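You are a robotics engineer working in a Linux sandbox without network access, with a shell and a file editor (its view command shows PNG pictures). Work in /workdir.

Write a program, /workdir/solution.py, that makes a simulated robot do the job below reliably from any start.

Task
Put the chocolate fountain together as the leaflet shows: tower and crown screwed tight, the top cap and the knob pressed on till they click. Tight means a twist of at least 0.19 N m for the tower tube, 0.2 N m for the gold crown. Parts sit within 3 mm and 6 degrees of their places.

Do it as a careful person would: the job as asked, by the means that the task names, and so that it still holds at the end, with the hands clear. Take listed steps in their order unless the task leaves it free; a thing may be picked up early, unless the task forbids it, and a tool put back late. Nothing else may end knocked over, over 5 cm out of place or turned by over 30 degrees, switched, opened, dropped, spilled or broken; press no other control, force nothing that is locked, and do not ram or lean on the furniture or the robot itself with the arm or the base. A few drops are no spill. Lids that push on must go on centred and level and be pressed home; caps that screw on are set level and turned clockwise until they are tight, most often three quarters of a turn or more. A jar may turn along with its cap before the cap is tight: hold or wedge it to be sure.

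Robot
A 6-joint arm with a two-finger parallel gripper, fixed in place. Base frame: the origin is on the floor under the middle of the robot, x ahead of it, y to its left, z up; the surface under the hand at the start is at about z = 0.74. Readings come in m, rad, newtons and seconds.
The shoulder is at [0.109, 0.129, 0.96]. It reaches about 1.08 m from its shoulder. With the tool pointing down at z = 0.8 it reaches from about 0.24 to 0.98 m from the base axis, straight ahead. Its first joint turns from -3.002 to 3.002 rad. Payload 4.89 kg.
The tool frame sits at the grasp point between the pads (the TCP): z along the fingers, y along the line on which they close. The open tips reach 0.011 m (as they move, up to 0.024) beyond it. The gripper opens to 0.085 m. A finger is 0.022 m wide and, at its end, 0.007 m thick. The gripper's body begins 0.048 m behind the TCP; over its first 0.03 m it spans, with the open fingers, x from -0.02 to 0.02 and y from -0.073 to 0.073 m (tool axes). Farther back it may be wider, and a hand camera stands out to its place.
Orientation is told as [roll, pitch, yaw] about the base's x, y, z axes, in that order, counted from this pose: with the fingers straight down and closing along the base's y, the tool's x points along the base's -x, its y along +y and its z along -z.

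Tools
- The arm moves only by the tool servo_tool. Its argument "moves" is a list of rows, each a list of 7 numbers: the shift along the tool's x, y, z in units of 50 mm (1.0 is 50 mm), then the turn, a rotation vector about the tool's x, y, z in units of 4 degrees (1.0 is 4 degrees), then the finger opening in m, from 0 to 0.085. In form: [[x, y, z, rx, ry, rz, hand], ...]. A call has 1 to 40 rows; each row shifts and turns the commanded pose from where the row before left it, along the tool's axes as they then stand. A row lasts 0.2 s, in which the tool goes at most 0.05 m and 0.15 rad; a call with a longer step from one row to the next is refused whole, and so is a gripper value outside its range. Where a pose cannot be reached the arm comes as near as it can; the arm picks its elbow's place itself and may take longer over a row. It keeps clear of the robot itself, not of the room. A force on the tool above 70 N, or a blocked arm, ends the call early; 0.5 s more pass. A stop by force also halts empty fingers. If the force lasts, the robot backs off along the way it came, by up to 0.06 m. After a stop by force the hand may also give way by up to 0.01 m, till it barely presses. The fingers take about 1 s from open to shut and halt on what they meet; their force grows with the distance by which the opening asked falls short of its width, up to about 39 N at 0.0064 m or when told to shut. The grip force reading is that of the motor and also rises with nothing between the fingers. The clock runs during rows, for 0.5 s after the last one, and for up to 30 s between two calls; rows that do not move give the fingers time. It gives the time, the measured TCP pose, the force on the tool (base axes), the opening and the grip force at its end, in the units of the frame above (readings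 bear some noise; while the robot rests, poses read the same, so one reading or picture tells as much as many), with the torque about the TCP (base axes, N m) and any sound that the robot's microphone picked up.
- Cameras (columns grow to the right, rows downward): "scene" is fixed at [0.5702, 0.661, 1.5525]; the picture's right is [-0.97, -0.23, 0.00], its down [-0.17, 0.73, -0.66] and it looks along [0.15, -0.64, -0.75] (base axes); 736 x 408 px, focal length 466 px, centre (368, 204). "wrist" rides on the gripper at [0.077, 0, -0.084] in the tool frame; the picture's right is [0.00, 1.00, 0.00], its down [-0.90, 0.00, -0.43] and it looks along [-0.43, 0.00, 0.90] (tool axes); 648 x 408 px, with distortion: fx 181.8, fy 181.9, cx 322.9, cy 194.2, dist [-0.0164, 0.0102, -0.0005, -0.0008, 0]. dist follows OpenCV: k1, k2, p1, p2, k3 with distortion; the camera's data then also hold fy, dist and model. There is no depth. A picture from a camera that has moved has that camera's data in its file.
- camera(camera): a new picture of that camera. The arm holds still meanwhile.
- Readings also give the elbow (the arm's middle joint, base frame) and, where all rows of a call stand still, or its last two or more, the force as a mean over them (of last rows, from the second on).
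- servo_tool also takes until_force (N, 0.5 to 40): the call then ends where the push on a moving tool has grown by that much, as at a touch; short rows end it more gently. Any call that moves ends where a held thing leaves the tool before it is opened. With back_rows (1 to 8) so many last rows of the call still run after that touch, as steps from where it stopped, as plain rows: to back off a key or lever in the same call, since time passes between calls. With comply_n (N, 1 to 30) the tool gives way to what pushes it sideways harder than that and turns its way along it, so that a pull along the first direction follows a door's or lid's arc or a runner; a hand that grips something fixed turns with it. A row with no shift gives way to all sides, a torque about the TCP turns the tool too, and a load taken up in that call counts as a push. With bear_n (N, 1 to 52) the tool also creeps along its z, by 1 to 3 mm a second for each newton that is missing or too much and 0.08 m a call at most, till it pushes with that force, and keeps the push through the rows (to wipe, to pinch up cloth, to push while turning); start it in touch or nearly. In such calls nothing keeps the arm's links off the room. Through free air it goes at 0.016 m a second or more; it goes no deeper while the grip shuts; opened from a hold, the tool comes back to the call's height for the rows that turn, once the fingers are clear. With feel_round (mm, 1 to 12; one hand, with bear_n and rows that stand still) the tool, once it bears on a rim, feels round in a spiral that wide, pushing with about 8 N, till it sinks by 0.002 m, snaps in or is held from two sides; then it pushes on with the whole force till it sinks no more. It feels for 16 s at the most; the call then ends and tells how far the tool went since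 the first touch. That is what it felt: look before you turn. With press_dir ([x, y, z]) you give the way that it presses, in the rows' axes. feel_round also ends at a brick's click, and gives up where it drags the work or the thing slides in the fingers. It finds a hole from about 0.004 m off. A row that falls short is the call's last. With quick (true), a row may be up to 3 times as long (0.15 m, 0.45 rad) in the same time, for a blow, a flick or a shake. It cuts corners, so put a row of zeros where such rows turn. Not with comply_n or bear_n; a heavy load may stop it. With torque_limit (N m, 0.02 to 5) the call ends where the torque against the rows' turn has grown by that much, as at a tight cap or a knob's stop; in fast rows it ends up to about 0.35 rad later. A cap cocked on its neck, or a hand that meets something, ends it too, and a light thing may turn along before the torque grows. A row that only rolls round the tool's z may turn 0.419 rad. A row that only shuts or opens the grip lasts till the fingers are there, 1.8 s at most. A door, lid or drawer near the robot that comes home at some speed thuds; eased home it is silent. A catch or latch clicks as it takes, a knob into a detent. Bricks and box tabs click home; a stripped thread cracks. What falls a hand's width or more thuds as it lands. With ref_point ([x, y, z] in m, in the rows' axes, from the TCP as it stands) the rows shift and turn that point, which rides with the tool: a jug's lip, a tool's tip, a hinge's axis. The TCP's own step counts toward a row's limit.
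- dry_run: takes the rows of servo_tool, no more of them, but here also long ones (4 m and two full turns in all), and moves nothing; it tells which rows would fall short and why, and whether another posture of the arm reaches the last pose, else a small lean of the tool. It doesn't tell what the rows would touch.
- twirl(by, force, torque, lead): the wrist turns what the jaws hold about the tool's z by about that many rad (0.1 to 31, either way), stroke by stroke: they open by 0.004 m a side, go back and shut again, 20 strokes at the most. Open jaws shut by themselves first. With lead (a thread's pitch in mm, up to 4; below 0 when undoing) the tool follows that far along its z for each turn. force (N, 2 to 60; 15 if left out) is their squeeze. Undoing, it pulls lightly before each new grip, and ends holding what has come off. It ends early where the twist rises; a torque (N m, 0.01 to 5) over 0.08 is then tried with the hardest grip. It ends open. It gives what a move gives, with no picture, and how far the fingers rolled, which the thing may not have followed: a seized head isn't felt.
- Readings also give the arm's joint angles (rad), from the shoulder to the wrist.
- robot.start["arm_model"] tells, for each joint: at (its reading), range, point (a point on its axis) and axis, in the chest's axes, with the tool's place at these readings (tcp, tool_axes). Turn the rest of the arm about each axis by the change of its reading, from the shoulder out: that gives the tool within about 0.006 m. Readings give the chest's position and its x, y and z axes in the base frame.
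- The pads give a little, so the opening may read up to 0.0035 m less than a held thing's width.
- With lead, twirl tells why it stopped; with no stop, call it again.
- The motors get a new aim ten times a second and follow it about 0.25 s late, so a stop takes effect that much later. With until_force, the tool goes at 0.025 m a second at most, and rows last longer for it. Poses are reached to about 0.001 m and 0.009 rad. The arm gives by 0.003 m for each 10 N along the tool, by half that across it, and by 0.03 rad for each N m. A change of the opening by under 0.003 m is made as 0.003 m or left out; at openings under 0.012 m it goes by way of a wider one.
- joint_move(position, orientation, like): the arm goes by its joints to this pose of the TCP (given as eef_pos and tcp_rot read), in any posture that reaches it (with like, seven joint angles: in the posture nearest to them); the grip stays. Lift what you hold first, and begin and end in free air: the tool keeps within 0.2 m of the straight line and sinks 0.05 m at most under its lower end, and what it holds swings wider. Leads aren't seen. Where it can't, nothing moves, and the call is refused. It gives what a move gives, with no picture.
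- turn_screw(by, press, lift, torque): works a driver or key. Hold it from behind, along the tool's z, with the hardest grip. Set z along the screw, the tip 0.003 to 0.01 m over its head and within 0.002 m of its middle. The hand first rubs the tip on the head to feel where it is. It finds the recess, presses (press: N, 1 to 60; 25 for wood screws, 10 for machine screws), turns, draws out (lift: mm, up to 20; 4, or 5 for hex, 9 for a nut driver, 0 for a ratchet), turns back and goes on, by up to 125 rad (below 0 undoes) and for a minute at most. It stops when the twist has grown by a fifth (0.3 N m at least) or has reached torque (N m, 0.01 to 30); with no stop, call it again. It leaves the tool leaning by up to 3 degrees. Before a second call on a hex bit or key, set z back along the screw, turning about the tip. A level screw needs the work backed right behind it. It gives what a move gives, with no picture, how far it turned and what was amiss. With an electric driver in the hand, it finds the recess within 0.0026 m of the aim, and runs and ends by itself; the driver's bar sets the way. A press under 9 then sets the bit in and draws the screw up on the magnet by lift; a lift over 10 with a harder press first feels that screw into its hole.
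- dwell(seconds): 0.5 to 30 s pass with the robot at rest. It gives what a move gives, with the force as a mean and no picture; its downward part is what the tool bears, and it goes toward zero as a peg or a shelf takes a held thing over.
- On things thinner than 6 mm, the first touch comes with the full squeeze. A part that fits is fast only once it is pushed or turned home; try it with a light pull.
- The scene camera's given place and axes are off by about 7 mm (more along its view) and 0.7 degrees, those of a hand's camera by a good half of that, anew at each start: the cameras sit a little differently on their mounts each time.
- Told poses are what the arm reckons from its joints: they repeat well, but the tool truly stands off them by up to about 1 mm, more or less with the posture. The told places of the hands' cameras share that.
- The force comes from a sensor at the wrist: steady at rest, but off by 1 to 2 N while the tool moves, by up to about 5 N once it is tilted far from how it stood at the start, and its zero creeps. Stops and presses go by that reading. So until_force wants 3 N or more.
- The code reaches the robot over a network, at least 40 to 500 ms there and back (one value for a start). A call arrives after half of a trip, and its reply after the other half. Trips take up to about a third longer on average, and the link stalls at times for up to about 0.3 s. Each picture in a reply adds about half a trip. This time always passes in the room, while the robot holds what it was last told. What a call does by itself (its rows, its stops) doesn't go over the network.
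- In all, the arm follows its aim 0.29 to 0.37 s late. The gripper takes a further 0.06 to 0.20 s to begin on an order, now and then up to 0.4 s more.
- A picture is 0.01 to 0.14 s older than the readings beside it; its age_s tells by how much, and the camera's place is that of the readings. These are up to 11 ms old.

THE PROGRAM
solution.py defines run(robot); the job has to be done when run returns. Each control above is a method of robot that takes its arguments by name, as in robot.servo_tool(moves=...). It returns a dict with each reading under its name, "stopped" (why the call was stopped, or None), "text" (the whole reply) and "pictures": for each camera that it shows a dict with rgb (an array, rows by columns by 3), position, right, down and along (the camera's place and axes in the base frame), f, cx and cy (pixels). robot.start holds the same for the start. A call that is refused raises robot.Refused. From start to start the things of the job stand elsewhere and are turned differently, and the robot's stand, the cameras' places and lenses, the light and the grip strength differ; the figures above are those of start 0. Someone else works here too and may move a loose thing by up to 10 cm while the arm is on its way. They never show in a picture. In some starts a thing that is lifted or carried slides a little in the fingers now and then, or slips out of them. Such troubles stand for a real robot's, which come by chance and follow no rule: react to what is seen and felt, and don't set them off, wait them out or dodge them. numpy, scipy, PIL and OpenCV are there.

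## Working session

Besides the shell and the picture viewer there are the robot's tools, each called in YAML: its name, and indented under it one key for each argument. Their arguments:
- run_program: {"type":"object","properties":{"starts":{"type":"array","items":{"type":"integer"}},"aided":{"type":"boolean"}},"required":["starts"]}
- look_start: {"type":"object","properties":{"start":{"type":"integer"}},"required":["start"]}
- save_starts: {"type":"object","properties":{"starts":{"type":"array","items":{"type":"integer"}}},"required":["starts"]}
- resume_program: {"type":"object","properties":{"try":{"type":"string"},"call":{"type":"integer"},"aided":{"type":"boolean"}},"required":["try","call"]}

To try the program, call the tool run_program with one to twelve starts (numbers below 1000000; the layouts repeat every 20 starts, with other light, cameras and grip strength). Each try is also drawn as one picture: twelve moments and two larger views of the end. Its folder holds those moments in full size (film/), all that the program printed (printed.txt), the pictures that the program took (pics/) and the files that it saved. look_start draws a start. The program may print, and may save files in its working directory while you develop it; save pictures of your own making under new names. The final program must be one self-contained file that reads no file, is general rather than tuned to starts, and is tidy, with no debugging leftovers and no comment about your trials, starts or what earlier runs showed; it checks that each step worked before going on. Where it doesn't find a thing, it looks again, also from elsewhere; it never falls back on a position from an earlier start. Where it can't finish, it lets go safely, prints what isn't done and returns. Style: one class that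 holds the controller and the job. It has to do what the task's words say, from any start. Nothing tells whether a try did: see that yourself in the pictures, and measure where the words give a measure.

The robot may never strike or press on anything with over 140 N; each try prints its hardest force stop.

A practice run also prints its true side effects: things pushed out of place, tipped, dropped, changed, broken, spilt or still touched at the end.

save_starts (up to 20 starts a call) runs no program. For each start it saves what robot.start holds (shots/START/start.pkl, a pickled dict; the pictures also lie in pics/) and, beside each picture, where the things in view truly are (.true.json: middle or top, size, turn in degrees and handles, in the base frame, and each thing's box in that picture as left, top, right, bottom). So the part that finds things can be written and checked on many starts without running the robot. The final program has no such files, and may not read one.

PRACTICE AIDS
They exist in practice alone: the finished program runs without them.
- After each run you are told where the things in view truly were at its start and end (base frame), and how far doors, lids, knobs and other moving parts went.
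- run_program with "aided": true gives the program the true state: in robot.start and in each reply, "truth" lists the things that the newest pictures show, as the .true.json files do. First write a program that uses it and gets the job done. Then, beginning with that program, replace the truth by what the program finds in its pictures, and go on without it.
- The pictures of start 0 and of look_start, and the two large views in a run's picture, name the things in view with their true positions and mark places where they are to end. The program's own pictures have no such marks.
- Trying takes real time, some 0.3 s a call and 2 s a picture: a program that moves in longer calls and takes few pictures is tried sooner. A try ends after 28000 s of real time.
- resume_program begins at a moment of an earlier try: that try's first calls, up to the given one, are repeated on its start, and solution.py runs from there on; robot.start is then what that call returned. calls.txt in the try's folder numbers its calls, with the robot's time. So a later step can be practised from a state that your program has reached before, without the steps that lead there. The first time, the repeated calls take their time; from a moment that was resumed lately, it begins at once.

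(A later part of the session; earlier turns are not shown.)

```bash
cd /workdir; sed -n 620,1150p dev/fountain.py
```

```text
    def look(self, camera='wrist'):
        """A new view."""
        reply = self.robot.camera(camera=camera)
        if 'eef_pos' in reply:
            self.read(reply)
        return self.view(reply['pictures'][camera], camera == 'wrist')

    def eye(self, seen):
        """The camera's place and axes, corrected for how it sits on its mount."""
        if not seen.on_hand:
            return seen.told_pos, seen.told_rot
        return seen.told_pos + seen.told_rot @ self.mount[:3], seen.told_rot @ turn(self.mount[3:])

    def project(self, seen, points, tangents=None):
        """Pixels of points as complex numbers, whether they are in sight, and their edges' normals."""
        eye, facing = self.eye(seen)
        local = (points - eye) @ facing
        depth = np.maximum(local[..., 2], 1e-3)
        x, y = local[..., 0] / depth, local[..., 1] / depth
        pixels = x * seen.lens[0, 0] + seen.lens[0, 2] + 1j * (y * seen.lens[1, 1] + seen.lens[1, 2])
        visible = (self.pick(seen.free, pixels) > 0) & (depth > 0.02)
        if tangents is None:
            return pixels, visible
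        t = tangents @ facing
        normals = (t[..., 1] - y * t[..., 2]) - 1j * (t[..., 0] - x * t[..., 2])
        return pixels, visible, normals / np.maximum(np.abs(normals), 1e-9)

    @staticmethod
    def pick(image, pixels):
        """An image's values at pixels."""
        rows = np.clip(pixels.imag + 0.5, 0, image.shape[0] - 1).astype(int)
        return image[rows, np.clip(pixels.real + 0.5, 0, image.shape[1] - 1).astype(int)]

    def outline(self, body, seen):
        """Points and tangents of the edges that a thing turns to a camera."""
        form, eye = body.shape, self.eye(seen)[0]
        local = (eye - body.pos) @ body.rot
        r, h, dr, dh = form.strips.T
        cosine = (r + dr * (local[2] - h) / dh) / max(np.hypot(local[0], local[1]), 1e-6)
        r, h, dr, dh = np.tile(form.strips[np.abs(cosine) < 0.98], (2, 1)).T
        half = np.arccos(cosine[np.abs(cosine) < 0.98])
        a = np.arctan2(local[1], local[0]) + np.append(half, -half)
        points = body.pos + np.vstack([form.points, np.c_[r * np.cos(a), r * np.sin(a), h]]) @ body.rot.T
        tangents = np.vstack([form.tangents, np.c_[dr * np.cos(a), dr * np.sin(a), dh]]) @ body.rot.T
        if form.half_width:
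            return points, tangents
        sight = points[:, None] + unit(eye - points)[:, None] * np.arange(0.002, 2 * form.reach, 0.002)[:, None]
        shown = distance(body, sight).min(1) > -0.0007
        return points[shown], tangents[shown]

    def agreement(self, seen, points, tangents, blur=0.0):
        """How well the picture's edges agree with model edges, and which of these are in sight."""
        if blur and blur not in seen.blurred:
            parts = np.dstack([seen.edges.real, seen.edges.imag])
            seen.blurred.clear()
            seen.blurred[blur] = cv2.GaussianBlur(parts, (0, 0), blur).view(np.complex64)[..., 0]
        edges = seen.blurred.get(blur, seen.edges)
        pixels, visible, normals = self.project(seen, points, tangents)
        return (self.pick(edges, pixels) * normals.conj() ** 2).real * visible, visible

    def score(self, body, views):
        """The share of a thing's outline that the pictures bear out."""
        found = [self.agreement(seen, *self.outline(body, seen)) for seen in views]
        return sum(f[0].sum() for f in found) / (sum(f[1].sum() for f in found) + 10)

    def evenness(self, body, views):
        """The score of a thing's edges in the direction that is borne out least; stripes get none."""
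        least = []
        for seen in views:
            points, tangents = self.outline(body, seen)
            agreed, visible = self.agreement(seen, points, tangents)
            normals = self.project(seen, points, tangents)[2]
            weights = (normals[:, None] * np.exp(-1j * np.arange(8) * np.pi / 8)).real ** 4 * visible[:, None]
            least.append((agreed @ weights / (weights.sum(0) + 1)).min())
        return np.mean(least or [0])

    def likeness(self, body, views):
        """How much the pictures show of a thing, by outline and colour."""
        fill = self.overlap(body, views) ** 4 if body.shape.colour == 'red' else 1
        return body.score * fill * self.colouring(body.shape, views, body.pos[None], body.rot[None])[0]

    def overlap(self, body, views):
        """How well a convex thing's silhouette matches the patch of its colour, from 0 to 1."""
        shared, either = 0, 1
        for seen in views:
            rim = self.project(seen, body.pos + body.shape.points @ body.rot.T)[0]
            size = np.abs(rim - rim.mean()).max()
            steps = np.linspace(-1.5, 1.5, 90)
            pixels = rim.mean() + size * (steps + 1j * steps[:, None])
            corners = ((rim - pixels[0, 0]) / size / (steps[1] - steps[0]))[:, None].view(float)
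            inside = cv2.fillConvexPoly(np.zeros(pixels.shape), cv2.convexHull(corners.round().astype(np.int32)), 1)
            patch, free = self.tint(seen, pixels, body.shape.colour), self.pick(seen.free, pixels)
            shared += (np.minimum(inside, patch) * free).sum()
            either += (np.maximum(inside, patch) * free).sum()
        return shared / either

    def tint(self, seen, pixels, colour):
        """How much the pixels have of a colour, from 0 to 1."""
        rgb = self.pick(seen.rgb, pixels) * (self.balance if seen.on_hand else 1)
        red, green, blue = np.moveaxis(rgb + 8, -1, 0)
        light, warmth, yellow = rgb.mean(-1), (red - blue) / (red + blue), (green - blue) / (green + blue)
        if colour == 'red':
            return ramp((red - green) / (red + green) - np.maximum(yellow, 0), 0.06, 0.15)
        if colour == 'gold':
            return ramp(yellow, 0.15, 0.3)
        if colour == 'blue':
            return ramp(warmth, -0.04, -0.12)
        if colour == 'black':
            return ramp(light, 110, 60)
        grey = ramp(np.abs(warmth - 0.01), 0.11, 0.05)
        return grey * ramp(light, 90, 130) if colour == 'white' else grey

    def colouring(self, form, views, pos, rot):
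        """How well the pictures show a thing's colour at many poses, from 0.2 to 1."""
        if not form.colour or not views:
            return np.ones(len(pos))
        spots, total, count, best = pos[:, None] + form.spots @ np.swapaxes(rot, -1, -2), 0, 0, 0
        for seen in views:
            pixels, visible = self.project(seen, spots)
            tinted = (self.tint(seen, pixels, form.colour) * visible).sum(1)
            total, count, best = total + tinted, count + visible.sum(1), np.maximum(best, tinted)
        return 0.2 + 0.5 * total / np.maximum(count, len(form.spots)) + 0.3 * best / len(form.spots)

    def sweep(self, kind, views, pos, rot, blur):
        """Scores many poses of a thing at once, by its plainest edges and its colour."""
        if len(pos) > BATCH:
            return np.concatenate([self.sweep(kind, views, pos[some], rot[some], blur) for some in batches(len(pos))])
        form, total, count = SHAPES[kind], np.zeros(len(pos)), 0
        usable = form.plain if rot[0, 2, 2] > 0.8 or form.height > 0.1 else len(form.points)
        chosen = np.linspace(0, usable - 1, min(usable, 48 if len(form.strips) < 20 else 24)).astype(int)
        points = pos[:, None] + form.points[chosen] @ np.swapaxes(rot, -1, -2)
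        tangents = form.tangents[chosen] @ np.swapaxes(rot, -1, -2)
        radii, heights = form.strips[form.strips[:, 3] > 0.95][::1 if len(form.strips) < 8 else 3, :2].T[..., None]
        for seen in views:
            axis = rot[:, None, :, 2]
            side = unit(np.cross(axis, self.eye(seen)[0] - pos[:, None]))
            walls = np.hstack([pos[:, None] + heights * axis + way * radii * side for way in (-1, 1)])
            edges = np.hstack([points, walls]), np.hstack([tangents, np.broadcast_to(axis, walls.shape)])
            agreed, visible = self.agreement(seen, *edges, blur)
            total, count = total + agreed.sum(1), count + visible.sum(1)
        least = 0.9 * (len(chosen) + 2 * len(radii)) * np.clip(len(views), 1, 2)
        return total / np.maximum(count, least) * self.colouring(form, views, pos, rot)

    def matches(self, body, seen, reach):
        """Edges found within reach pixels of a thing's outline: points, planes, misses and weights."""
        points, tangents = self.outline(body, seen)
        pixels, visible, normals = self.project(seen, points, tangents)
        points, pixels, normals = points[visible], pixels[visible], normals[visible]
        if not len(points):
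            return points, points, np.zeros(0), np.zeros(0)
        offsets = np.linspace(-1, 1, 2 * int(np.ceil(reach * 2 + 2)) + 1) * np.ceil(reach * 2 + 2) / 2
        across = pixels[:, None] + normals[:, None] * offsets
        profile = sum(cv2.remap(seen.rgb, p.real.astype(np.float32), p.imag.astype(np.float32), cv2.INTER_CUBIC)
                      for p in (across + k * 1j * normals[:, None] for k in (-0.7, 0.7))) / 2
        slope = np.linalg.norm(profile[:, 2:] - profile[:, :-2], axis=2)
        peaks = (slope[:, 1:-1] >= slope[:, :-2]) & (slope[:, 1:-1] >= slope[:, 2:])
        merit = peaks * np.sqrt(slope[:, 1:-1]) * np.exp(-(offsets[2:-2] / reach) ** 2)
        best, each = merit.argmax(1) + 1, np.arange(len(points))
        before, peak, after = slope[each, best - 1], slope[each, best], slope[each, best + 1]
        bend = np.minimum(before - 2 * peak + after, -1e-6)
        misses = offsets[best + 1] + 0.25 * np.clip((before - after) / bend, -1, 1)
        aligned = (self.pick(seen.edges, pixels + normals * misses) * normals.conj() ** 2).real
        weights = (merit.max(1) > 0) * np.clip((peak - 3) / 20, 0, 1) * np.clip(aligned * 2, 0, 1)
        eye, facing = self.eye(seen)
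        local = (points - eye) @ facing
        slant = -(normals.real * local[:, 0] + normals.imag * local[:, 1]) / local[:, 2]
        planes = np.c_[normals.real, normals.imag, slant] * (seen.lens[0, 0] / local[:, 2:]) @ facing.T
        return points, planes, misses, weights

    def adjust(self, bodies, views, spread, reaches, frame=np.eye(3), calibrate=False):
        """Moves things till their outlines lie on the pictures' edges.

        spread tells how far their places and turns may be off along the axes of frame. With
        calibrate, the hand camera's seat on its mount is fitted along with them.
        """
        spreads = np.append(np.tile(spread, len(bodies)), [0.005] * 3 + [0.01] * 3 if calibrate else [])
        stiffness = np.diag(1 / np.square(spreads))
        moved = np.append(np.zeros(6 * len(bodies)), self.mount if calibrate else [])
        for reach in reaches:
            pivots, found = [middle(body) for body in bodies], []
            for (k, body), seen in product(enumerate(bodies), views):
                points, planes, misses, weights = self.matches(body, seen, reach)
                slopes = np.zeros((len(points), len(moved)))
                slopes[:, 6 * k:6 * k + 6] = np.c_[planes @ frame, np.cross(points - pivots[k], planes) @ frame]
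                if calibrate:
                    eye, facing = self.eye(seen)
                    slopes[:, -6:] = -np.c_[planes @ facing, np.cross(points - eye, planes) @ facing]
                found.append((slopes, misses, weights))
            slopes, misses, weights = map(np.concatenate, zip(*found))
            change = np.zeros(len(moved))
            for scale in (reach, reach / 2, reach / 3, reach / 3):
                weighted = slopes.T * (weights / (1 + ((misses - slopes @ change) / scale) ** 2))
                change = np.linalg.solve(weighted @ slopes + stiffness, weighted @ misses - stiffness @ moved)
            moved += change
            for body, pivot, step in zip(bodies, pivots, change.reshape(-1, 6)):
                twist = turn(frame @ step[3:])
                body.pos, body.rot = pivot + frame @ step[:3] + twist @ (body.pos - pivot), twist @ body.rot
            if calibrate:
                self.mount = moved[-6:].copy()

    def fit(self, guess, views, spread, reaches=(3, 2, 1.5, 1.2, 1.2), frame=np.eye(3)):
        """A fitted copy of a thing, with its score."""
        body = thing(guess.kind, guess.pos, guess.rot)
        self.adjust([body], views, spread, reaches if views else (), frame)
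        body.score = self.score(body, views)
        return body

    # ------------------------------------------------------------------ finding the base and the leaflet

    def best_upright(self, kind, views, places, yaws, blur, spread, tries=4):
        """The best fit of an upright thing among the given places and turns."""
        pos, yaw = np.broadcast_arrays(places, np.asarray(yaws, float)[..., None])
        pos, yaw = pos.reshape(-1, 3), yaw.reshape(-1, 3)[:, 0]
        scores = self.sweep(kind, views, pos, about('z', yaw), blur)
        fits, reaches = [], (2 * blur + 2, 2 * blur + 2, blur + 2, 3, 2, 1.5)
        for _ in range(tries):
            best = scores.argmax()
            fits.append(self.fit(thing(kind, pos[best], about('z', yaw[best])), views, spread, reaches))
            scores[(np.linalg.norm(pos - pos[best], axis=1) < 0.025) & (np.abs(yaw - yaw[best]) < 0.2)] = -1
        return max(fits, key=lambda body: self.likeness(body, views))

    def grid(self, centre, half, pitch, rot=np.eye(3)):
        """Places on the table within a rectangle."""
        x, y = np.meshgrid(*(np.arange(-size, size + 1e-9, pitch) for size in half))
        return [centre[0], centre[1], self.table] + np.c_[x.ravel(), y.ravel(), np.zeros(x.size)] @ rot.T

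    def spot_bowl(self, seen):
        """The bowl's best fit anywhere within reach."""
        places = self.grid(self.shoulder, (1.1, 1.1), 0.006)
        span = np.linalg.norm(places[:, :2] - ARM_FOOT, axis=1)
        places = places[(span > 0.3) & (span < 1.05) & self.project(seen, places + RIM * UP)[1]]
        if not len(places):
            return None
        return self.best_upright('bowl', [seen], places, 0.0, 1.5, [0.02, 0.02, 0.02, 0.02, 0.02, 1e-3])

    def spot_board(self, kind, side, views):
        """A board's best fit on one side of the base."""
        box = self.things['control box']
        places = self.grid(box.pos + box.rot @ [0, 0.25 * side, 0], (0.1, 0.1), 0.008)
        yaws = heading(box.rot) + np.arange(-42, 43, 3) * DEG
        return self.best_upright(kind, views, places[:, None], yaws, 3, [0.02, 0.02, 1e-4, 1e-4, 1e-4, 0.1], 2)

    def spot_leaflet(self, views):
        """The leaflet's best fit on any side of the bowl."""
        yaws = np.arange(0, 360, 4) * DEG
        offsets = self.grid((0.22, 0), (0.09, 0.17), 0.012)
        places = self.things['bowl'].pos * [1, 1, 0] + offsets @ about('z', -yaws)
        return self.best_upright('leaflet', views, places, yaws[:, None], 3, [0.03, 0.03, 0.01, 0.02, 0.02, 0.1], 8)

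    def fit_leaflet(self, views):
        """The leaflet's best fit near where it is thought to be."""
< truncated lines 252-281 >
... = order[np.argsort(cost[order])]
        return q[order], back[order]

    def peer(self, target, span, earlier=(), liked=None, skip=(), slant=0.0):
        """Takes the hand camera to about span from a point and returns its view, or None.

        It looks at about that slant from the vertical if it can, and from another side than the
        earlier views did. liked is the tool's preferred turn. The things in skip may be in the line of sight.
        """
        q, back = self.viewpoints(target, span, earlier, liked, slant)
        balls, failures = self.moving_balls() if self.held else hand_balls(OPEN), 0
        for some in batches(len(q), 60):
            sight = target + back[some, None] * np.linspace(0.15, 1, 30)[:, None]
            clear = self.gaps(q[some], balls) > 0.015
            for name, body in self.things.items():
                if name not in skip:
                    clear &= distance(body, sight).min(1) > 0.006
            for posture in q[some][clear][:3]:
                if self.travel(posture, None if self.held else OPEN):
                    return self.look()
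                failures += 1
            if failures > 8:
                break
        return None

    def circle_bowl(self, turns):
        """Views of the bowl with the hand at the given yaws and leans, in degrees."""
        bowl = self.things['bowl']
        facing = about('z', np.arctan2(*(bowl.pos[1::-1] - ARM_FOOT[::-1])))
        rots = [facing @ about('z', yaw * DEG) @ DOWNWARD @ about('y', lean * DEG) for yaw, lean in turns]
        views = [self.peer(bowl.pos + RIM * UP, 0.23, liked=rot, skip=self.done) for rot in rots]
        return [seen for seen in views if seen]

    def find_base(self):
        """Finds the bowl and the leaflet, measures the bowl from all round and returns these views.

        If the fixed camera doesn't show the bowl well, the arm swings aside for another picture.
        """
        scene, first = self.view(self.robot.start['pictures']['scene'], False), self.joints
        for swing in (0, 0.5, -0.5):
            if swing:
                self.travel(first + [swing, -0.2, 0, -0.2, 0, 0])
                scene = self.look('scene')
            bowl = self.spot_bowl(scene)
            if bowl and bowl.score > (0.3 if swing < 0 else 0.45):
                self.things['bowl'] = bowl
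                self.things['leaflet'] = self.spot_leaflet([scene])
                self.note('scene bowl %.2f leaflet %.2f' % (bowl.score, self.things['leaflet'].score))
                views = self.circle_bowl(((0, 35), (-80, 0), (0, -20), (80, 0), (150, 0)))
                if self.solve_mount(views):
                    return views
        raise Unfinished('the base was not found')

    def base_stands(self, seen):
        """Whether a picture leaves no doubt that the bowl is still where it was."""
        bowl, (seen,) = self.things['bowl'], self.without([seen], [self.in_hand()])
        fitted = self.fit(bowl, [seen], STANDING)
        shown = self.project(seen, self.outline(bowl, seen)[0])[1].sum()
        self.note('bowl %.2f n %d moved %s' % (fitted.score, shown, ((fitted.pos - bowl.pos) / MM).round(1)))
        return shown < 60 or fitted.score > 0.2 and np.linalg.norm((fitted.pos - bowl.pos)[:2]) < 0.003

    def follow_base(self):
        """Measures the base again, from further sides if need be; what is on it goes along."""
        old, spread = self.things['bowl'].pos.copy(), [0.02, 0.02, 1e-4, 1e-4, 1e-4, 1e-4]
        for turns in (((0, 0), (-70, 0), (70, 0)), ((0, 35), (-120, 0), (120, 0))):
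            views = self.circle_bowl(turns)
            bowl = self.best_upright('bowl', views, self.grid(old, (0.13, 0.13), 0.003), 0.0, 1, spread)
            self.note('FOLLOW BASE %.2f %s' % (bowl.score, ((bowl.pos - old) / MM).round(1)))
            if bowl.score > 0.35:
                self.displace('bowl', (bowl.pos - old) * [1, 1, 0])
                if np.linalg.norm(bowl.pos - old) > 0.005:
                    self.things['control box'] = self.spot_box(views)
                return
        raise Unfinished('the base is no longer where it stood')

    def follow_leaflet(self):
        """Measures the leaflet again."""
        leaflet, views = self.things['leaflet'], []
        for side in (-0.1, 0.1):
            views += filter(None, [self.peer(leaflet.pos + leaflet.rot @ [0.09, side, 0.17], 0.3, skip=self.things)])
        fitted = self.fit_leaflet(views) if views else leaflet
        self.note('FOLLOW LEAFLET %.2f %s' % (self.score(fitted, views), ((fitted.pos - leaflet.pos) / MM).round(1)))
        if self.score(fitted, views) > 0.35 and np.linalg.norm(middle(fitted) - middle(leaflet)) > 0.012:
            self.things['leaflet'] = fitted

    def find_pin(self):
        """Measures how the base is turned by the pin that takes the knob."""
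        box, views = self.things['control box'], []
        self.tag = 'box'
        for _ in range(2):
            views += filter(None, [self.peer(self.seat('knob'), 0.16, views, skip=['control box'])])
        yaws = heading(box.rot) + np.arange(-10, 10, 0.25) * DEG
        places = box.pos + np.vstack([about('z', yaws) @ [off - KNOB_OFFSET, 0, 0.032] for off in (-MM, 0, MM)])
        pin = self.best_upright('pin', views, places, 0.0, 0, [0.002, 0.002, 0.001, 1e-4, 1e-4, 1e-4], 1)
        self.note('pin %.2f %s' % (pin.score, ((pin.pos - self.seat('knob')) @ box.rot / MM).round(1)))
        if pin.score > 0.35:
            box.rot = about('z', np.arctan2(*(box.pos - pin.pos)[1::-1]))

    def solve_mount(self, views):
        """Fits the bowl's place and the hand camera's seat on its mount; tells whether the views allowed that."""
        places = self.grid(self.things['bowl'].pos, (0.12, 0.12), 0.004)
        equations = [np.diag([0, 0, 0.5, 0.2, 0.2, 0.2, 0.1, 0.1, 0.1])]
        values = [np.eye(9)[2] * 0.5 * (TABLE + RIM)]
        for seen in views:
            spread = [0.02, 0.02, 0.02, 0.01, 0.01, 1e-4]
            bowl = self.best_upright('bowl', [seen], places, 0.0, 2, spread, 1)
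            near = self.grid(bowl.pos, (0.012, 0.012), 0.0015) + np.arange(-0.018, 0.02, 0.003)[:, None, None] * UP
            bowl = self.best_upright('bowl', [seen], near, 0.0, 0, spread, 1)
            if bowl.score > 0.6:
                centre = bowl.pos + RIM * bowl.rot[:, 2]
                levers = np.cross(centre - seen.told_pos, seen.told_rot.T).T
                equations.append(np.c_[np.eye(3), -seen.told_rot, levers])
                values.append(centre)
        if len(values) < 4:
            return False
        solution = np.linalg.lstsq(np.vstack(equations), np.concatenate(values), rcond=None)[0]
        self.mount = solution[3:]
        self.things['bowl'] = thing('bowl', solution[:3] - RIM * UP)
        self.adjust([self.things['bowl']], views, STANDING, (2, 1.5, 1.2, 1.2), calibrate=True)
        basin = self.things['bowl'].pos + np.array(around(78, 80, 24)) * MM
        steel = np.median(np.vstack([self.pick(seen.rgb, self.project(seen, basin)[0]) for seen in views]), 0)
        self.balance = steel.mean() / steel * [1.02, 1, 0.98]
        return True

    def without(self, views, bodies):
        """Copies of views in which the given things are blanked out."""
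        copies = []
        for seen in views:
            free, (eye, facing) = seen.free.copy(), self.eye(seen)
            for body in bodies:
                points = surface(body)
                pixels = self.project(seen, points[(points - eye) @ facing[:, 2] > 0.02])[0]
                if len(pixels) > 2:
                    hull = cv2.convexHull(np.c_[pixels.real, pixels.imag].round().astype(np.int32))
                    cv2.fillConvexPoly(free, hull, 0)
            copies.append(Record(**{**vars(seen), 'free': free}))
        return copies

    def overview(self, wide=False):
        """Views of the table on both sides of the base, or else round it and farther out."""
        box = self.things['control box']
        if wide:
            spots = [(-0.18, 0.4), (0.1, 0.45), (0.16, 0.05), (0.16, -0.1), (0.1, -0.45), (-0.18, -0.4),
                     (-0.2, -0.12), (0, 0), (-0.2, 0.12)]
        else:
            spots = [(-0.06, 0.16), (-0.06, 0.33), (0.1, 0.33), (0.1, 0.16),
                     (0.1, -0.15), (0.1, -0.32), (-0.06, -0.32), (-0.06, -0.15)]
        low = self.things.keys() - {'leaflet'}
        views = [self.peer(box.pos + box.rot @ [x, y, 0.02], 0.3, skip=low) for x, y in spots]
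        return [seen for seen in views if seen]

    # ------------------------------------------------------------------ finding the parts

    def nearest(self, views, point, count):
        """The views that show a point largest."""
        views = [seen for seen in views if self.project(seen, point[None])[1][0]]
        return sorted(views, key=lambda seen: np.linalg.norm(self.eye(seen)[0] - point) / seen.lens[0, 0])[:count]

    def busy(self, views, places, colour, share):
        """The given share of the places round which the pictures have the most edges and most of a colour."""
        edges = count = tinted = 0
        spots = places + (self.ground(places, ['bowl']) + 0.02 - places[:, 2])[:, None] * UP
        for seen in views:
            pixels, visible = self.project(seen, spots)
            blur = 0.012 * seen.lens[0, 0] / (self.eye(seen)[0][2] - self.table)
            edges = edges + self.pick(cv2.GaussianBlur(np.abs(seen.edges), (0, 0), blur), pixels) * visible
            count = count + visible
            if colour:
                rows, columns = np.indices(seen.free.shape)
                tint = self.tint(seen, columns + 1j * rows, colour) * seen.free
                tinted = tinted + self.pick(cv2.GaussianBlur(tint, (0, 0), blur), pixels) * visible
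        merit = edges / (count + 0.5) * (0.05 + tinted / (count + 0.5))
        return places[np.argsort(-merit)[:int(share * len(places))]]

    def ground(self, points, names):
        """The height of the table, or of the named upright things, under points."""
        height = np.full(points.shape[:-1], self.table)
        for name in names:
            body = self.things[name]
            form, local = body.shape, (points - body.pos) @ body.rot
            across = local[..., 0] if form.half_width else np.hypot(local[..., 0], local[..., 1])
            top = form.tops[np.clip((across - form.low[0]) / CELL, 0, len(form.tops) - 1).astype(int)]
            over = np.abs(local[..., 1]) <= (form.half_width or 1)
            height = np.maximum(height, body.pos[2] + np.where(over, top, -1))
        return height

    def resting(self, kind, places, turns):
        """The poses of a part that rests with its middle over each of the places, at each of the turns."""
        form = SHAPES[kind]
        skin = (form.skin[::1 + len(form.skin) // 40] - form.middle) @ turns.transpose(0, 2, 1)
        points = places[:, None, None] * [1, 1, 0] + skin
        inside = np.linalg.norm((places - self.things['bowl'].pos)[:, :2], axis=1) < 0.085
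        heights = self.ground(points, BOARDS + ['control box'])
        heights[inside] = self.ground(points[inside], ['bowl'] + [name for name in self.done if 'tier' in name])
        lifts = heights - skin[..., 2]
        levels = (lifts.max(2) + np.percentile(lifts, 90, axis=2)) / 2
        centres = places[:, None] * [1, 1, 0] + levels[..., None] * UP
        return (centres - turns @ form.middle).reshape(-1, 3), np.tile(turns, (len(places), 1, 1))

    def afloat(self, body, loose=()):
        """How far a part is from touching the fixed or the given loose things, or how deep it is in them."""
        points = surface(body)
        bearers = [self.things[name] for name in BASE + BOARDS + self.done] + list(loose)
        return abs(min(points[:, 2].min() - self.table, *(distance(other, points).min() for other in bearers)))

    def rate(self, body, views):
        """Gives a fitted part its merit: its likeness, less if it floats, is tipped over or matches only stripes."""
        tipped = body.shape.height < 0.1 and body.rot[2, 2] < 0.7
        floats, striped = ramp(self.afloat(body), 0.0015, 0.006), ramp(self.evenness(body, views), 0.05, -0.1)
        body.merit = self.likeness(body, views) * (1 - 0.25 * floats) * (1 - 0.15 * tipped) * (1 - 0.6 * striped)
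        return body

    def refine(self, guess, views):
        """A loose part's best pose near a guess."""
        form, views = guess.shape, self.nearest(views, middle(guess), 6)
        long = form.height > 0.1
        lean = (8 if long or guess.rot[2, 2] < 0.7 else 28) * DEG
        pivot = np.array([0, 0, form.height * (0.5 if long else 0.8)])
        leans = [(0, 0, 0)] + sum((around(lean * k / 4, 0, 4 * k + 2) for k in range(1, 5)), [])
        shifts = MM * np.array(list(product((-3, 0, 3), (-3, 0, 3), range(-12, 13, 3) if long else range(-6, 7, 3))))
        shifts = shifts @ guess.rot.T if long else shifts
        rot = np.tile(guess.rot @ turn(leans), (len(shifts), 1, 1))
        pos = guess.pos + guess.rot @ pivot + np.repeat(shifts, len(leans), 0) - rot @ pivot
        scores = self.sweep(guess.kind, views, pos, rot, 1).reshape(len(shifts), -1)
        starts = {scores[:, 0].argmax() * len(leans), *np.argsort(-scores, axis=None)[:12 if long else 6:3]}
        fits = [self.fit(thing(guess.kind, pos[k], rot[k]), views, LOOSE, (2.5, 2, 1.5, 1.2)) for k in starts]
        return max((self.rate(body, views) for body in fits), key=lambda body: body.merit)

    def genuine(self, body, views):
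        """From 1 down to 0, the better a part of another kind fits in a short part's place."""
        kinds, best = {PARTS[name].kind for name in PARTS if name not in self.done} - {body.kind, *PEGS}, 0.0
        for kind in () if body.kind in PEGS else kinds:
            pos, rot = self.resting(kind, middle(body)[None], np.eye(3)[None])
            rival = self.refine(thing(kind, pos[0], rot[0]), views)
            if self.colouring(rival.shape, views, rival.pos[None], rival.rot[None])[0] > 0.3:
                best = max(best, rival.score)
        return ramp(best - body.score, 0.15, 0.0)

    def wind(self, auger, views):
        """The auger's best pose among those that its flight alone can't tell apart."""
        wound = [thing('auger', auger.pos + way * auger.rot[:, 2], auger.rot @ about('z', 2 * np.pi * way / LEAD))
                 for way in np.arange(-30, 31, 1.5) * MM]
        best = max(wound, key=lambda body: self.score(body, views))
        return self.rate(self.fit(best, views, LOOSE, (1.5, 1.2)), views)

    def polish(self, guess, views):
        """A loose part's best pose in close views. Lying, it is tried both ways round; leaning, also upright."""
        guesses = [guess, flipped(guess)] if abs(guess.rot[2, 2]) < 0.4 else [guess]
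        fits = [self.refine(body, views) for body in guesses]
        fits += [self.refine(body, views) for body in fits]
        if guess.kind == 'auger' and guess.rot[2, 2] < 0.9:
```

```bash
cd /workdir; sed -n 1150,1560p dev/fountain.py
```

```text
        if guess.kind == 'auger' and guess.rot[2, 2] < 0.9:
            fits += [self.wind(body, views) for body in fits]
        if fits[-1].rot[2, 2] > 0.9:
            pos, rot = self.resting(guess.kind, middle(fits[-1])[None], upright(fits[-1].rot)[None])
            standing = self.fit(thing(guess.kind, pos[0], rot[0]), views, STANDING, (2, 1.5, 1.2))
            fits.append(self.rate(self.fit(standing, views, LOOSE, (1, 1)), views))
        return max(fits, key=lambda body: body.merit * body.score)

    def candidates(self, kind, views, places, tilt, count):
        """Fitted poses of a part, tilted by about so much, at the places that look most like it."""
        long = SHAPES[kind].height > 0.1
        yaws = np.arange(0, 360, 360 if abs(np.sin(tilt)) < 0.1 else 6 if long else 20) * DEG
        turns = about('z', yaws) @ about('y', tilt)
        poses = [self.resting(kind, places[some], turns) for some in batches(len(places), BATCH // len(turns))]
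        pos, rot = map(np.concatenate, zip(*poses))
        centres, scores, found = pos + rot @ SHAPES[kind].middle, self.sweep(kind, views, pos, rot, 1.5), []
        for _ in range(min(count, len(scores))):
            best = scores.argmax()
            found.append(self.refine(thing(kind, pos[best], rot[best]), views))
            parallel = rot[:, :, 2] @ rot[best, :, 2] > 0.7 + 0.2 * long
            scores[parallel & (np.linalg.norm(centres - centres[best], axis=1) < 0.015)] = -1
        return found

    def search(self, name, views, centre, half, tilts, taken=()):
        """Fits of a part in a rectangle of the table, the likeliest first, away from the things in taken."""
        kind, found = PARTS[name].kind, []
        long, colour = kind in PEGS, SHAPES[kind].colour
        clear = self.without(views, [self.things[fixed] for fixed in BASE + ['leaflet']])
        for tilt in tilts:
            lying = abs(np.sin(tilt)) > 0.1
            pitch = 0.003 if not lying else 0.008 if kind == 'tube' else 0.004
            share = 0.3 if kind == 'tube' else 0.06 if lying else 0.15
            places = self.grid(centre, half, pitch, self.things['control box'].rot)
            places = places[vacant(places, taken)]
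            inside = np.linalg.norm((places - self.things['bowl'].pos)[:, :2], axis=1) < 0.085
            for shown, some in ((clear, places[~inside]), (views, places[inside & (len(tilts) > 1)])):
                if len(some) > 3000:
                    some = self.busy(shown, some, None if colour == 'grey' else colour, share)
                if len(some):
                    found += self.candidates(kind, shown, some, tilt, 4 if lying or len(some) > 500 else 2)
        if long:
            board, peg = PEGS[name]
            board = self.things[board]
            found.append(self.refine(thing(name, board.pos + board.rot @ peg, board.rot), clear))
        return sorted((body for body in found if vacant(middle(body), taken)), key=lambda body: -body.merit)

    def take_stock(self, views):
        """Gives each part its likeliest place, the clearest part first."""
        box, best, taken = self.things['control box'], dict.fromkeys(PARTS), []
        while best:
            for name, body in best.items():
                if not body or not vacant(middle(body), taken):
                    found = self.search(name, views, box.pos, WORK_AREA, PARTS[name].tilts[:1], taken)[:3]
                    for fit in found:
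                        fit.merit *= 1 if fit.shape.colour else self.genuine(fit, views)
                    best[name] = max(found, key=lambda fit: fit.merit)
            name = max(best, key=lambda name: best[name].merit)
            self.things[name] = best.pop(name)
            taken.append(self.things[name])

    def survey(self):
        """Finds the base, what stands round it and the parts."""
        views = self.find_base()
        bowl = self.things['bowl']
        self.table = bowl.pos[2]
        box = self.things['control box'] = self.spot_box(views)
        views += self.overview()
        self.things['leaflet'] = self.fit_leaflet(views)
        clear = self.without(views, [bowl, self.things['leaflet']])
        boards = [self.spot_board(kind, side, clear) for kind, side in zip(BOARDS, (1, -1))]
        self.adjust([bowl, *boards], views, STANDING, (2, 1.5, 1.2, 1.2, 1.2), calibrate=True)
        self.table = bowl.pos[2]
        box.pos = bowl.pos.copy()
        for board in boards:
            board.pos[2] = self.table
            self.things[board.kind] = board
        for name, (board, peg) in PEGS.items():
            self.things[name + ' peg'] = thing('peg', self.things[board].pos + self.things[board].rot @ peg)
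        self.homes = {name: self.things[name].pos.copy() for name in EDGES}
        self.take_stock(views)
        self.floor = self.table

    def others(self, name):
        """The loose parts, but for the named one, that were seen clearly where they are thought to be."""
        return [self.things[other] for other in PARTS if other != name and other not in self.done
                and getattr(self.things[other], 'merit', 0) > 0.8 * PARTS[other].sure]

    def examine(self, name, guess, views, tilts):
        """A part's best fit near a guess, with the views and with how far it can be trusted; 1 is enough."""
        nearby = self.search(name, views, middle(guess), (0.018, 0.018), tilts, self.others(name))
        body = max((self.polish(body, views) for body in [guess] + nearby[:1]), key=lambda body: body.merit)
        body.views = views
        colour = self.colouring(body.shape, views, body.pos[None], body.rot[None])[0]
        weakest = min((self.score(body, [seen]) for seen in views), default=0)
        body.trust = min(body.score, weakest / 0.7) * min(colour / 0.55, 1) / PARTS[name].sure
        body.trust *= ramp(self.evenness(body, views), 0, 0.2) * self.genuine(body, views)
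        body.trust *= ramp(self.afloat(body, self.others(name)), 0.02, 0.007)
        return body

    def inspect(self, name, guess):
        """Looks at a place from two sides and returns the part's best fit there."""
        views, skip, self.things[name] = [], [name, name + ' peg'] + self.done, guess
        for _ in range(2):
            views += filter(None, [self.peer(middle(guess), 0.16 + guess.shape.reach / 2, views, skip=skip)])
        body = self.examine(name, guess, views, PARTS[name].tilts)
        if 0.25 < body.trust < (1.45 if np.linalg.norm(middle(body) - middle(guess)) > 0.01 else 1.2):
            again = self.examine(name, body, views, np.union1d(PARTS[name].tilts, ODD_TILTS))
            body = again if again.trust > 1.1 * body.trust else body
        return body

    def locate(self, name):
        """Measures a loose part, looking round for it if it isn't where it was."""
        last, box = self.things[name], self.things['control box']
        fits, tried = [self.inspect(name, last)], []
        for stage in range(3):
            if fits[-1].trust >= 1:
                break
            if stage == 0:
                views, centre, half = fits[0].views, middle(last), (0.13, 0.13)
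            else:
                views, centre, half = self.overview(wide=stage > 1), box.pos, np.add(WORK_AREA, 0.06 * stage)
            for guess in self.search(name, views, centre, half, PARTS[name].tilts, self.others(name))[:6]:
                fresh = all(np.linalg.norm(middle(guess) - place) > 0.015 for place in tried)
                likely = guess.merit > 0.4 * PARTS[name].sure
                if fresh and likely and len(tried) < 2 * stage + 2 and fits[-1].trust < 1:
                    tried.append(middle(guess))
                    fits.append(self.inspect(name, guess))
        body = self.things[name] = max(fits, key=lambda body: body.trust)
        if body.trust < 0.7:
            raise Unfinished(f'the {name} was not found')

    # ------------------------------------------------------------------ choosing a grasp

    def seat(self, name):
        """Where a part's foot is to be put."""
        box = self.things['control box']
        return self.things['bowl'].pos + box.rot @ [-KNOB_OFFSET if name == 'knob' else 0, 0, PARTS[name].seat]

    def threaded(self, name):
        """Whether a part stands on its place or over it."""
        body = self.things[name]
        return np.linalg.norm((body.pos - self.seat(name))[:2]) < 0.005 and body.rot[2, 2] > 0.95

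    def holds(self, name, awkward):
        """The tool's poses in a part's frame at which the pads pinch it, and what each costs."""
        spec = PARTS[name]
        body, long = thing(spec.kind, np.zeros(3)), spec.kind in PEGS
        for radius, low, price in spec.grips:
            balls = hand_balls(2 * radius + 0.002)
            for lean, shift in product(np.arange(-20, 21) * 7.5 * DEG, (0, 1, -1)):
                rot, corner = DOWNWARD @ about('y', lean), HALF_PAD * (abs(np.sin(lean)) + abs(np.cos(lean)))
                shallow = shift * lean > (44 if long else 74) * DEG
                cost = price + (0.6 if shallow else abs(shift)) + (abs(lean) > 110 * DEG)
                pad = np.array([shift * (corner - 0.006), 0, low + corner])
                pos = pad - rot[:, 2] * (finger_tip(2 * radius) - HALF_PAD)
                if (cost < 1 or awkward) and (distance(body, pos + balls[:, :3] @ rot.T) - balls[:, 3]).min() > -MM:
                    cost += {'auger': 8, 'tube': 0.3}.get(name, 1.5) * lean ** 2
                    yield Record(pos=pos, rot=rot, lean=lean, width=2 * radius, cost=cost)

    def pinches(self, name):
        """Like holds, but level ones round a short part as it lies; they serve to draw it out of a tight spot."""
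        body = self.things[name]
        points, centre, axis = surface(body), middle(body), body.rot[:, 2]
        for yaw, lean, shift in product(np.arange(0, 360, 15) * DEG, np.arange(-60, 61, 10) * DEG, (0, 0.007)):
            rot = about('z', np.arctan2(axis[1], axis[0]) + yaw) @ DOWNWARD @ about('y', lean)
            across, skew = (points - centre) @ rot[:, 1], abs(np.sin(2 * yaw)) * np.hypot(*axis[:2])
            width, corner = round(np.ptp(across), 3), HALF_PAD * (abs(np.sin(lean)) + abs(np.cos(lean)))
            if skew < 0.55 and width < 0.058:
                pad = centre + (across.min() + width / 2) * rot[:, 1] - shift * unit(rot[:, 2] * [1, 1, 0])
                pad[2] = max(pad[2], points[:, 2].min() + corner + 0.004)
                pos = pad - rot[:, 2] * (finger_tip(width) - HALF_PAD)
                yield Record(pos=(pos - body.pos) @ body.rot, rot=body.rot.T @ rot, lean=lean, width=width,
                             cost=3 * skew + 100 * shift + lean ** 2)

    @staticmethod
    def strain(q, gaps, wanted):
        """A cost for postures that are near the arm's limits or near other things."""
        excess = [(0.7 - q[..., 2]) / 0.4, (np.abs(q[..., 5]) - 2.6) / 0.3,
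                  (np.abs(q[..., 4] - np.pi / 2) - 0.7) / 0.3, 1.7 * (1 - gaps / wanted)]
        return np.square(np.maximum(excess, 0)).sum(0)

    def way_out(self, name):
        """The shift that takes a part off where it lies without pushing anything."""
        body, spec = self.things[name], PARTS[name]
        if self.threaded(name):
            return (self.table + spec.mouth + HOVER - body.pos[2]) * UP
        ways = np.array([UP] + sum((around(np.sin(a * DEG), np.cos(a * DEG), 12) for a in (25, 45, 65)), []))
        steps, points = np.array([0.1, 0.2, 0.4, 0.7, 1]) * STANDOFF, surface(body)
        cost = 0.002 * angle_between(ways, UP)
        for other, obstacle in self.things.items():
            if other not in (name, name + ' peg'):
                wanted = np.minimum(distance(obstacle, points).min() + 0.2 * steps, 0.1 * steps)
                later = distance(obstacle, points + ways[:, None, None] * steps[:, None, None]).min(2)
                cost += np.maximum(wanted - later, 0).max(1)
        return STANDOFF * ways[cost.argmin() if body.rot[2, 2] < 0.95 or name not in PEGS else 0]

    def picks(self, name, holds, sides):
        """All ways to take hold of a part from the given sides and lift it."""
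        body, skip, lift, found = self.things[name], [name, name + ' peg'], self.way_out(name), []
        turned = body.rot @ sides
        for width in sorted({hold.width for hold in holds}):
            some = [hold for hold in holds if hold.width == width]
            pos = np.concatenate([body.pos + turned @ hold.pos for hold in some])
            rot = np.concatenate([turned @ hold.rot for hold in some])
            left, least = np.arange(len(pos)), np.ones(len(pos))
            for share in (0, 0.5, 1):
                gaps = self.room(pos[left] + share * lift, rot[left], hand_balls(width), skip)
                least[left] = np.minimum(least[left], gaps + 0.002)
                left = left[least[left] > 0.003]
            pos, rot, q = pos[left], rot[left], self.inverse(pos[left], rot[left])
            way_in = pos - np.array([0, 0.3, 0.6, 1])[:, None, None] * STANDOFF * rot[..., 2]
            openings, costs = width + np.array([0.026, 0.016, 0.009]), []
            for opening, price in zip(openings, (0, 0.4, 1.2)):
                gaps = np.minimum(least[left], self.room(way_in, rot, hand_balls(opening), skip).min(0))
                costs.append(np.where(gaps > 0.002, price + self.strain(q, gaps, 0.01), np.inf))
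            costs += 0.1 * np.abs(q - self.joints).sum(1)
            for place, axes in self.mishaps:
                alike = np.abs(rot[..., 1] @ axes[:, 1]) ** 8 * np.maximum(rot[..., 2] @ axes[:, 2], 0) ** 8
                costs += 4 * alike * np.exp(-np.square((pos - place) / 0.02).sum(1))
            for k, posture, cost in zip(left, q, costs.T):
                hold, side = some[k // len(sides)], k % len(sides)
                if np.isfinite(cost.min()):
                    found.append(Record(hold=hold, side=side, posture=posture, opening=openings[cost.argmin()],
                                        lift=lift, cost=cost.min() + hold.cost))
        return sorted(found, key=lambda pick: pick.cost)

    def placings(self, name, hold):
        """For each side from which a part held that way can be put on: the posture above, the fall and the cost."""
        spec, frame = PARTS[name], self.things['control box'].rot
        rises, balls = np.linspace(spec.mouth + HOVER - spec.seat, 0, 14), hand_balls(hold.width + 0.008)
        pos, rot = self.seat(name) + frame @ SIDES @ hold.pos, frame @ SIDES @ hold.rot
        path = pos + rises[:, None, None] * UP
        gaps = np.minimum.accumulate(self.room(path, rot, balls, [name]), 0)
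        needed = 0.0015 if hold.width < 0.045 and name != 'tube' else 0.004
        lowest = np.maximum((gaps > needed).sum(0) - 1, 0)
        falls, q = rises[lowest], self.inverse(path[0], rot)
        retreat = self.room(path[lowest, np.arange(len(SIDES))] - STANDOFF * rot[..., 2], rot, balls, [name])
        cost = self.strain(q, np.minimum(gaps[0], retreat), 0.012)
        cost += np.square(falls / 0.055) + (name == 'tube') * falls / 0.008
        longest = np.clip(spec.mouth - spec.seat - 0.03, 0, 0.12 if self.slack and name in RINGS else 0.06)
        return q, falls, np.where((gaps[0] > needed) & (retreat > needed) & (falls <= longest), cost, np.inf)

    def rests(self, name, as_it_lies=False):
        """Poses at free spots of the table in which a part may be set down, and what each costs."""
        spec, box = PARTS[name], self.things['control box']
        form, places = SHAPES[spec.kind], self.grid(box.pos, (0.12, 0.42), 0.015, box.rot)
        heights = self.ground(places[:, None] + np.array(around(form.radius + 0.005, 0)), BOARDS)
        places = np.c_[places[:, :2], heights.max(1)][np.ptp(heights, axis=1) < 0.002]
        obstacles = [body for other, body in self.things.items() if other != name and other not in BOARDS]
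        room = np.min([distance(body, places + height * UP) for body in obstacles for height in (0.01, 0.08)], 0)
        merit, spots = np.minimum(room, 0.1) - 0.1 * np.linalg.norm(places - self.shoulder, axis=1), []
        for _ in range(6):
            spots.append(places[merit.argmax()])
            merit[np.linalg.norm(places - spots[-1], axis=1) < 0.06] = -1
        tipped = [] if 'tier' in name else [(50, 1), (120, 15)] if name == 'cap' else [(90, 4)]
        tilts = [(np.eye(3), 0)] + [(about('y', way * tilt * DEG), cost) for tilt, cost in tipped for way in (1, -1)]
        tilts = [(self.things[name].rot, 0)] if as_it_lies else tilts
        turns = np.concatenate([SIDES[::3] @ tilt for tilt, _ in tilts])
        costs = np.tile(np.repeat([cost for _, cost in tilts], len(SIDES[::3])), len(spots))
        pos, rot = self.resting(spec.kind, np.array(spots), turns)
        points = pos[:, None] + form.skin @ rot.transpose(0, 2, 1)
        clear = np.min([distance(body, points).min(1) for body in obstacles], 0) > 0.015
        return Record(pos=pos[clear], rot=rot[clear], costs=costs[clear])

    def parkings(self, name, hold, rests):
        """For each of the rests: the posture above it with a part held that way, no fall, and the cost."""
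        pos, rot = rests.pos + rests.rot @ hold.pos, rests.rot @ hold.rot
        path = np.array([pos + STANDOFF * UP, pos, pos - STANDOFF * rot[..., 2]])
        gaps, q = self.room(path, rot, hand_balls(hold.width + 0.011), [name]).min(0), self.inverse(path[0], rot)
        return q, np.zeros(len(q)), np.where(gaps > 0.002, rests.costs + self.strain(q, gaps, 0.012), np.inf)

    def destination(self, name, pick, rests=None):
        """The best way to put a part on, or down on one of the rests, after that pick; None if there is none."""
        hold = pick.hold
        if not hasattr(hold, 'options'):
            hold.options = self.parkings(name, hold, rests) if rests else self.placings(name, hold)
        postures, falls, costs = hold.options
        costs = costs + 0.1 * np.nan_to_num(np.abs(postures - pick.posture).sum(1))
        if name == 'auger' and not rests:
            costs[(np.arange(len(SIDES)) - pick.side) % (len(SIDES) // 4) > 0] = np.inf
        if not np.isfinite(costs).any():
            return None
        best = costs.argmin()
        return Record(**dict(vars(pick), cost=pick.cost + costs[best], above=postures[best], fall=falls[best],
                             parks=bool(rests)))

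    def options(self, name, awkward=False, parks=False, draws=False):
        """Ways to pick a part up and put it on, the cheapest first.

        With parks they set it down elsewhere instead, and with draws as well they don't turn it over meanwhile.
        """
        holds, sides = list(self.holds(name, awkward)), SIDES
        if parks and not any(np.isfinite(self.placings(name, hold)[2]).any() for hold in holds):
            return []
        if draws:
            holds, sides = list(self.pinches(name)), SIDES[:1]
        rests, found = self.rests(name, draws) if parks else None, []
        for pick in self.picks(name, holds, sides):
            if len(found) > 20 and pick.cost > min(plan.cost for plan in found):
                break
            found += filter(None, [self.destination(name, pick, rests)])
        return sorted(found, key=lambda plan: plan.cost)

    def escapes(self, name):
        """Ways to draw a short part into the open if it lies close by the base or the leaflet."""
        gap = min(distance(self.things[other], surface(self.things[name])).min() for other in BASE + ['leaflet'])
        return self.options(name, True, parks=True, draws=True) if gap < 0.035 and name not in PEGS else []

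    def plans(self, name):
        """The easiest ways to handle a part: at once, by way of the table, after making room, or with less margin."""
        for slack in (0, 0.004, 0.008):
            self.slack = slack
            found = self.escapes(name) if len(self.mishaps) > 2 else []
            found = found or self.options(name) or self.options(name, awkward=True)
            found = found or self.options(name, True, parks=True) or self.escapes(name)
            if not found and not slack and self.make_room(name):
                found = self.options(name, awkward=True) or self.options(name, True, parks=True) or self.escapes(name)
            if found:
                return found
        raise Unfinished(f'the {name} is out of reach')

    # ------------------------------------------------------------------ making room

    def group(self, name):
        """The names of the things that move with the leaflet or the bowl."""
        return BASE + self.done if name == 'bowl' else [name]

    def displace(self, name, shift):
        """Notes a shift of the leaflet or the bowl."""
        for member in self.group(name):
            self.things[member].pos = self.things[member].pos + shift

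    def slides(self, name, shift):
        """Whether the leaflet or the bowl can go along a shift without meeting anything."""
        bodies = [self.things[member] for member in self.group(name)]
        points = np.vstack([surface(body) for body in self.things.values()
                            if not any(body is member for member in bodies)])
        swept = points - np.linspace(0.1, 1, 20)[:, None, None] * shift
        return all(distance(body, swept).min() > min(0.01, distance(body, points).min() - 0.002) for body in bodies)

    def pinch(self, name, shift):
        """The TCP pose at which to take the top edge of the leaflet or the bowl for a shift; None if there is none."""
        body = self.things[name]
        frames = np.repeat(body.rot @ (SIDES if name == 'bowl' else SIDES[:1]), 2, 0)
        pos = body.pos + frames @ EDGES[name]
        rot = frames @ about('y', 28 * DEG) @ about('z', np.resize([90, -90], len(frames)) * DEG) @ DOWNWARD
        path, gaps = np.array([pos - STANDOFF * rot[..., 2], pos]), 1.0
        for share in (0, 0.5, 1):
            self.displace(name, share * shift)
            gaps = np.minimum(gaps, self.room(path + share * shift, rot, hand_balls(NIP), [name]).min(0))
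            self.displace(name, -share * shift)
        cost = self.strain(self.inverse(pos, rot), gaps, 0.015) + np.abs(rot[..., 0] @ unit(shift))
        best = np.where(gaps > 0.003, cost, np.inf).argmin()
        return (pos[best], rot[best]) if gaps[best] > 0.003 else None

    def tow(self, name, goal):
        """Slides the leaflet or the bowl over the table to a place; tells whether it got there."""
        measure = self.follow_base if name == 'bowl' else self.follow_leaflet
        for _ in range(3):
            measure()
            shift = (goal - self.things[name].pos) * [1, 1, 0]
            if np.linalg.norm(shift) < 0.012:
                return True
            pose = self.slides(name, shift) and self.pinch(name, shift)
            if not pose or not self.travel(self.inverse(pose[0] - STANDOFF * pose[1][:, 2], pose[1]), NIP):
                break
            if self.move(*pose, until_force=5):
                self.grip(0)
                if 0.0015 < self.width < 0.012:
                    self.move(self.pos + 0.008 * unit(shift), step=0.004)
                    self.move(pose[0] + shift, until_force=30)
                    self.displace(name, (self.pos - pose[0]) * [1, 1, 0])
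            self.note('TOW %s by %s of %s w %.4f F %s' % (name, (self.pos - pose[0]).round(3), shift.round(3), self.width, self.force))
            self.grip(NIP)
            self.move(self.pos - STANDOFF * self.rot[:, 2], step=0.02)
        return False

    def helps(self, name, goals):
        """Whether a part could be put on with the leaflet or the bowl at other places."""
        shifts = {other: goal - self.things[other].pos for other, goal in goals.items()}
        possible = True
        for other, shift in shifts.items():
            possible = possible and (shift[2] > 1 or self.slides(other, shift) and self.pinch(other, shift))
            self.displace(other, shift)
        possible = possible and self.options(name)
        for other, shift in shifts.items():
            self.displace(other, -shift)
        return bool(possible)

    def make_room(self, name):
        """Slides the leaflet aside, or draws the base nearer, if that brings a part and its place within reach."""
        leaflet, toward = self.things['leaflet'], unit((self.shoulder - self.homes['bowl']) * [1, 1, 0])
        asides = [{'leaflet': self.homes['leaflet'] + leaflet.rot @ [x, way * y, 0]}
                  for y in (0, 0.12, 0.22, 0.32) for x in (0, -0.05) for way in (1, -1)]
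        for nearer in [{}] + [{'bowl': self.homes['bowl'] + way * toward} for way in (0.04, 0.08, 0.11)]:
            if self.helps(name, {'leaflet': leaflet.pos + 2 * UP, **nearer}):
                for goals in ({**aside, **nearer} for aside in [{}] + asides):
                    if self.helps(name, goals):
                        return all(self.tow(other, goal) for other, goal in goals.items())
        return False

    def put_back(self):
        """Returns the base and the leaflet to where they stood."""
        for name, home in reversed(self.homes.items()):
            if np.linalg.norm(home - self.things[name].pos) > 0.02 and not self.tow(name, home):
                print(f'The {name} is not back in its place.')

    # ------------------------------------------------------------------ taking and leaving

    def pick_up(self, name):
        """Takes a part that has just been measured. Returns the plan, or None if the part isn't in the hand."""
```

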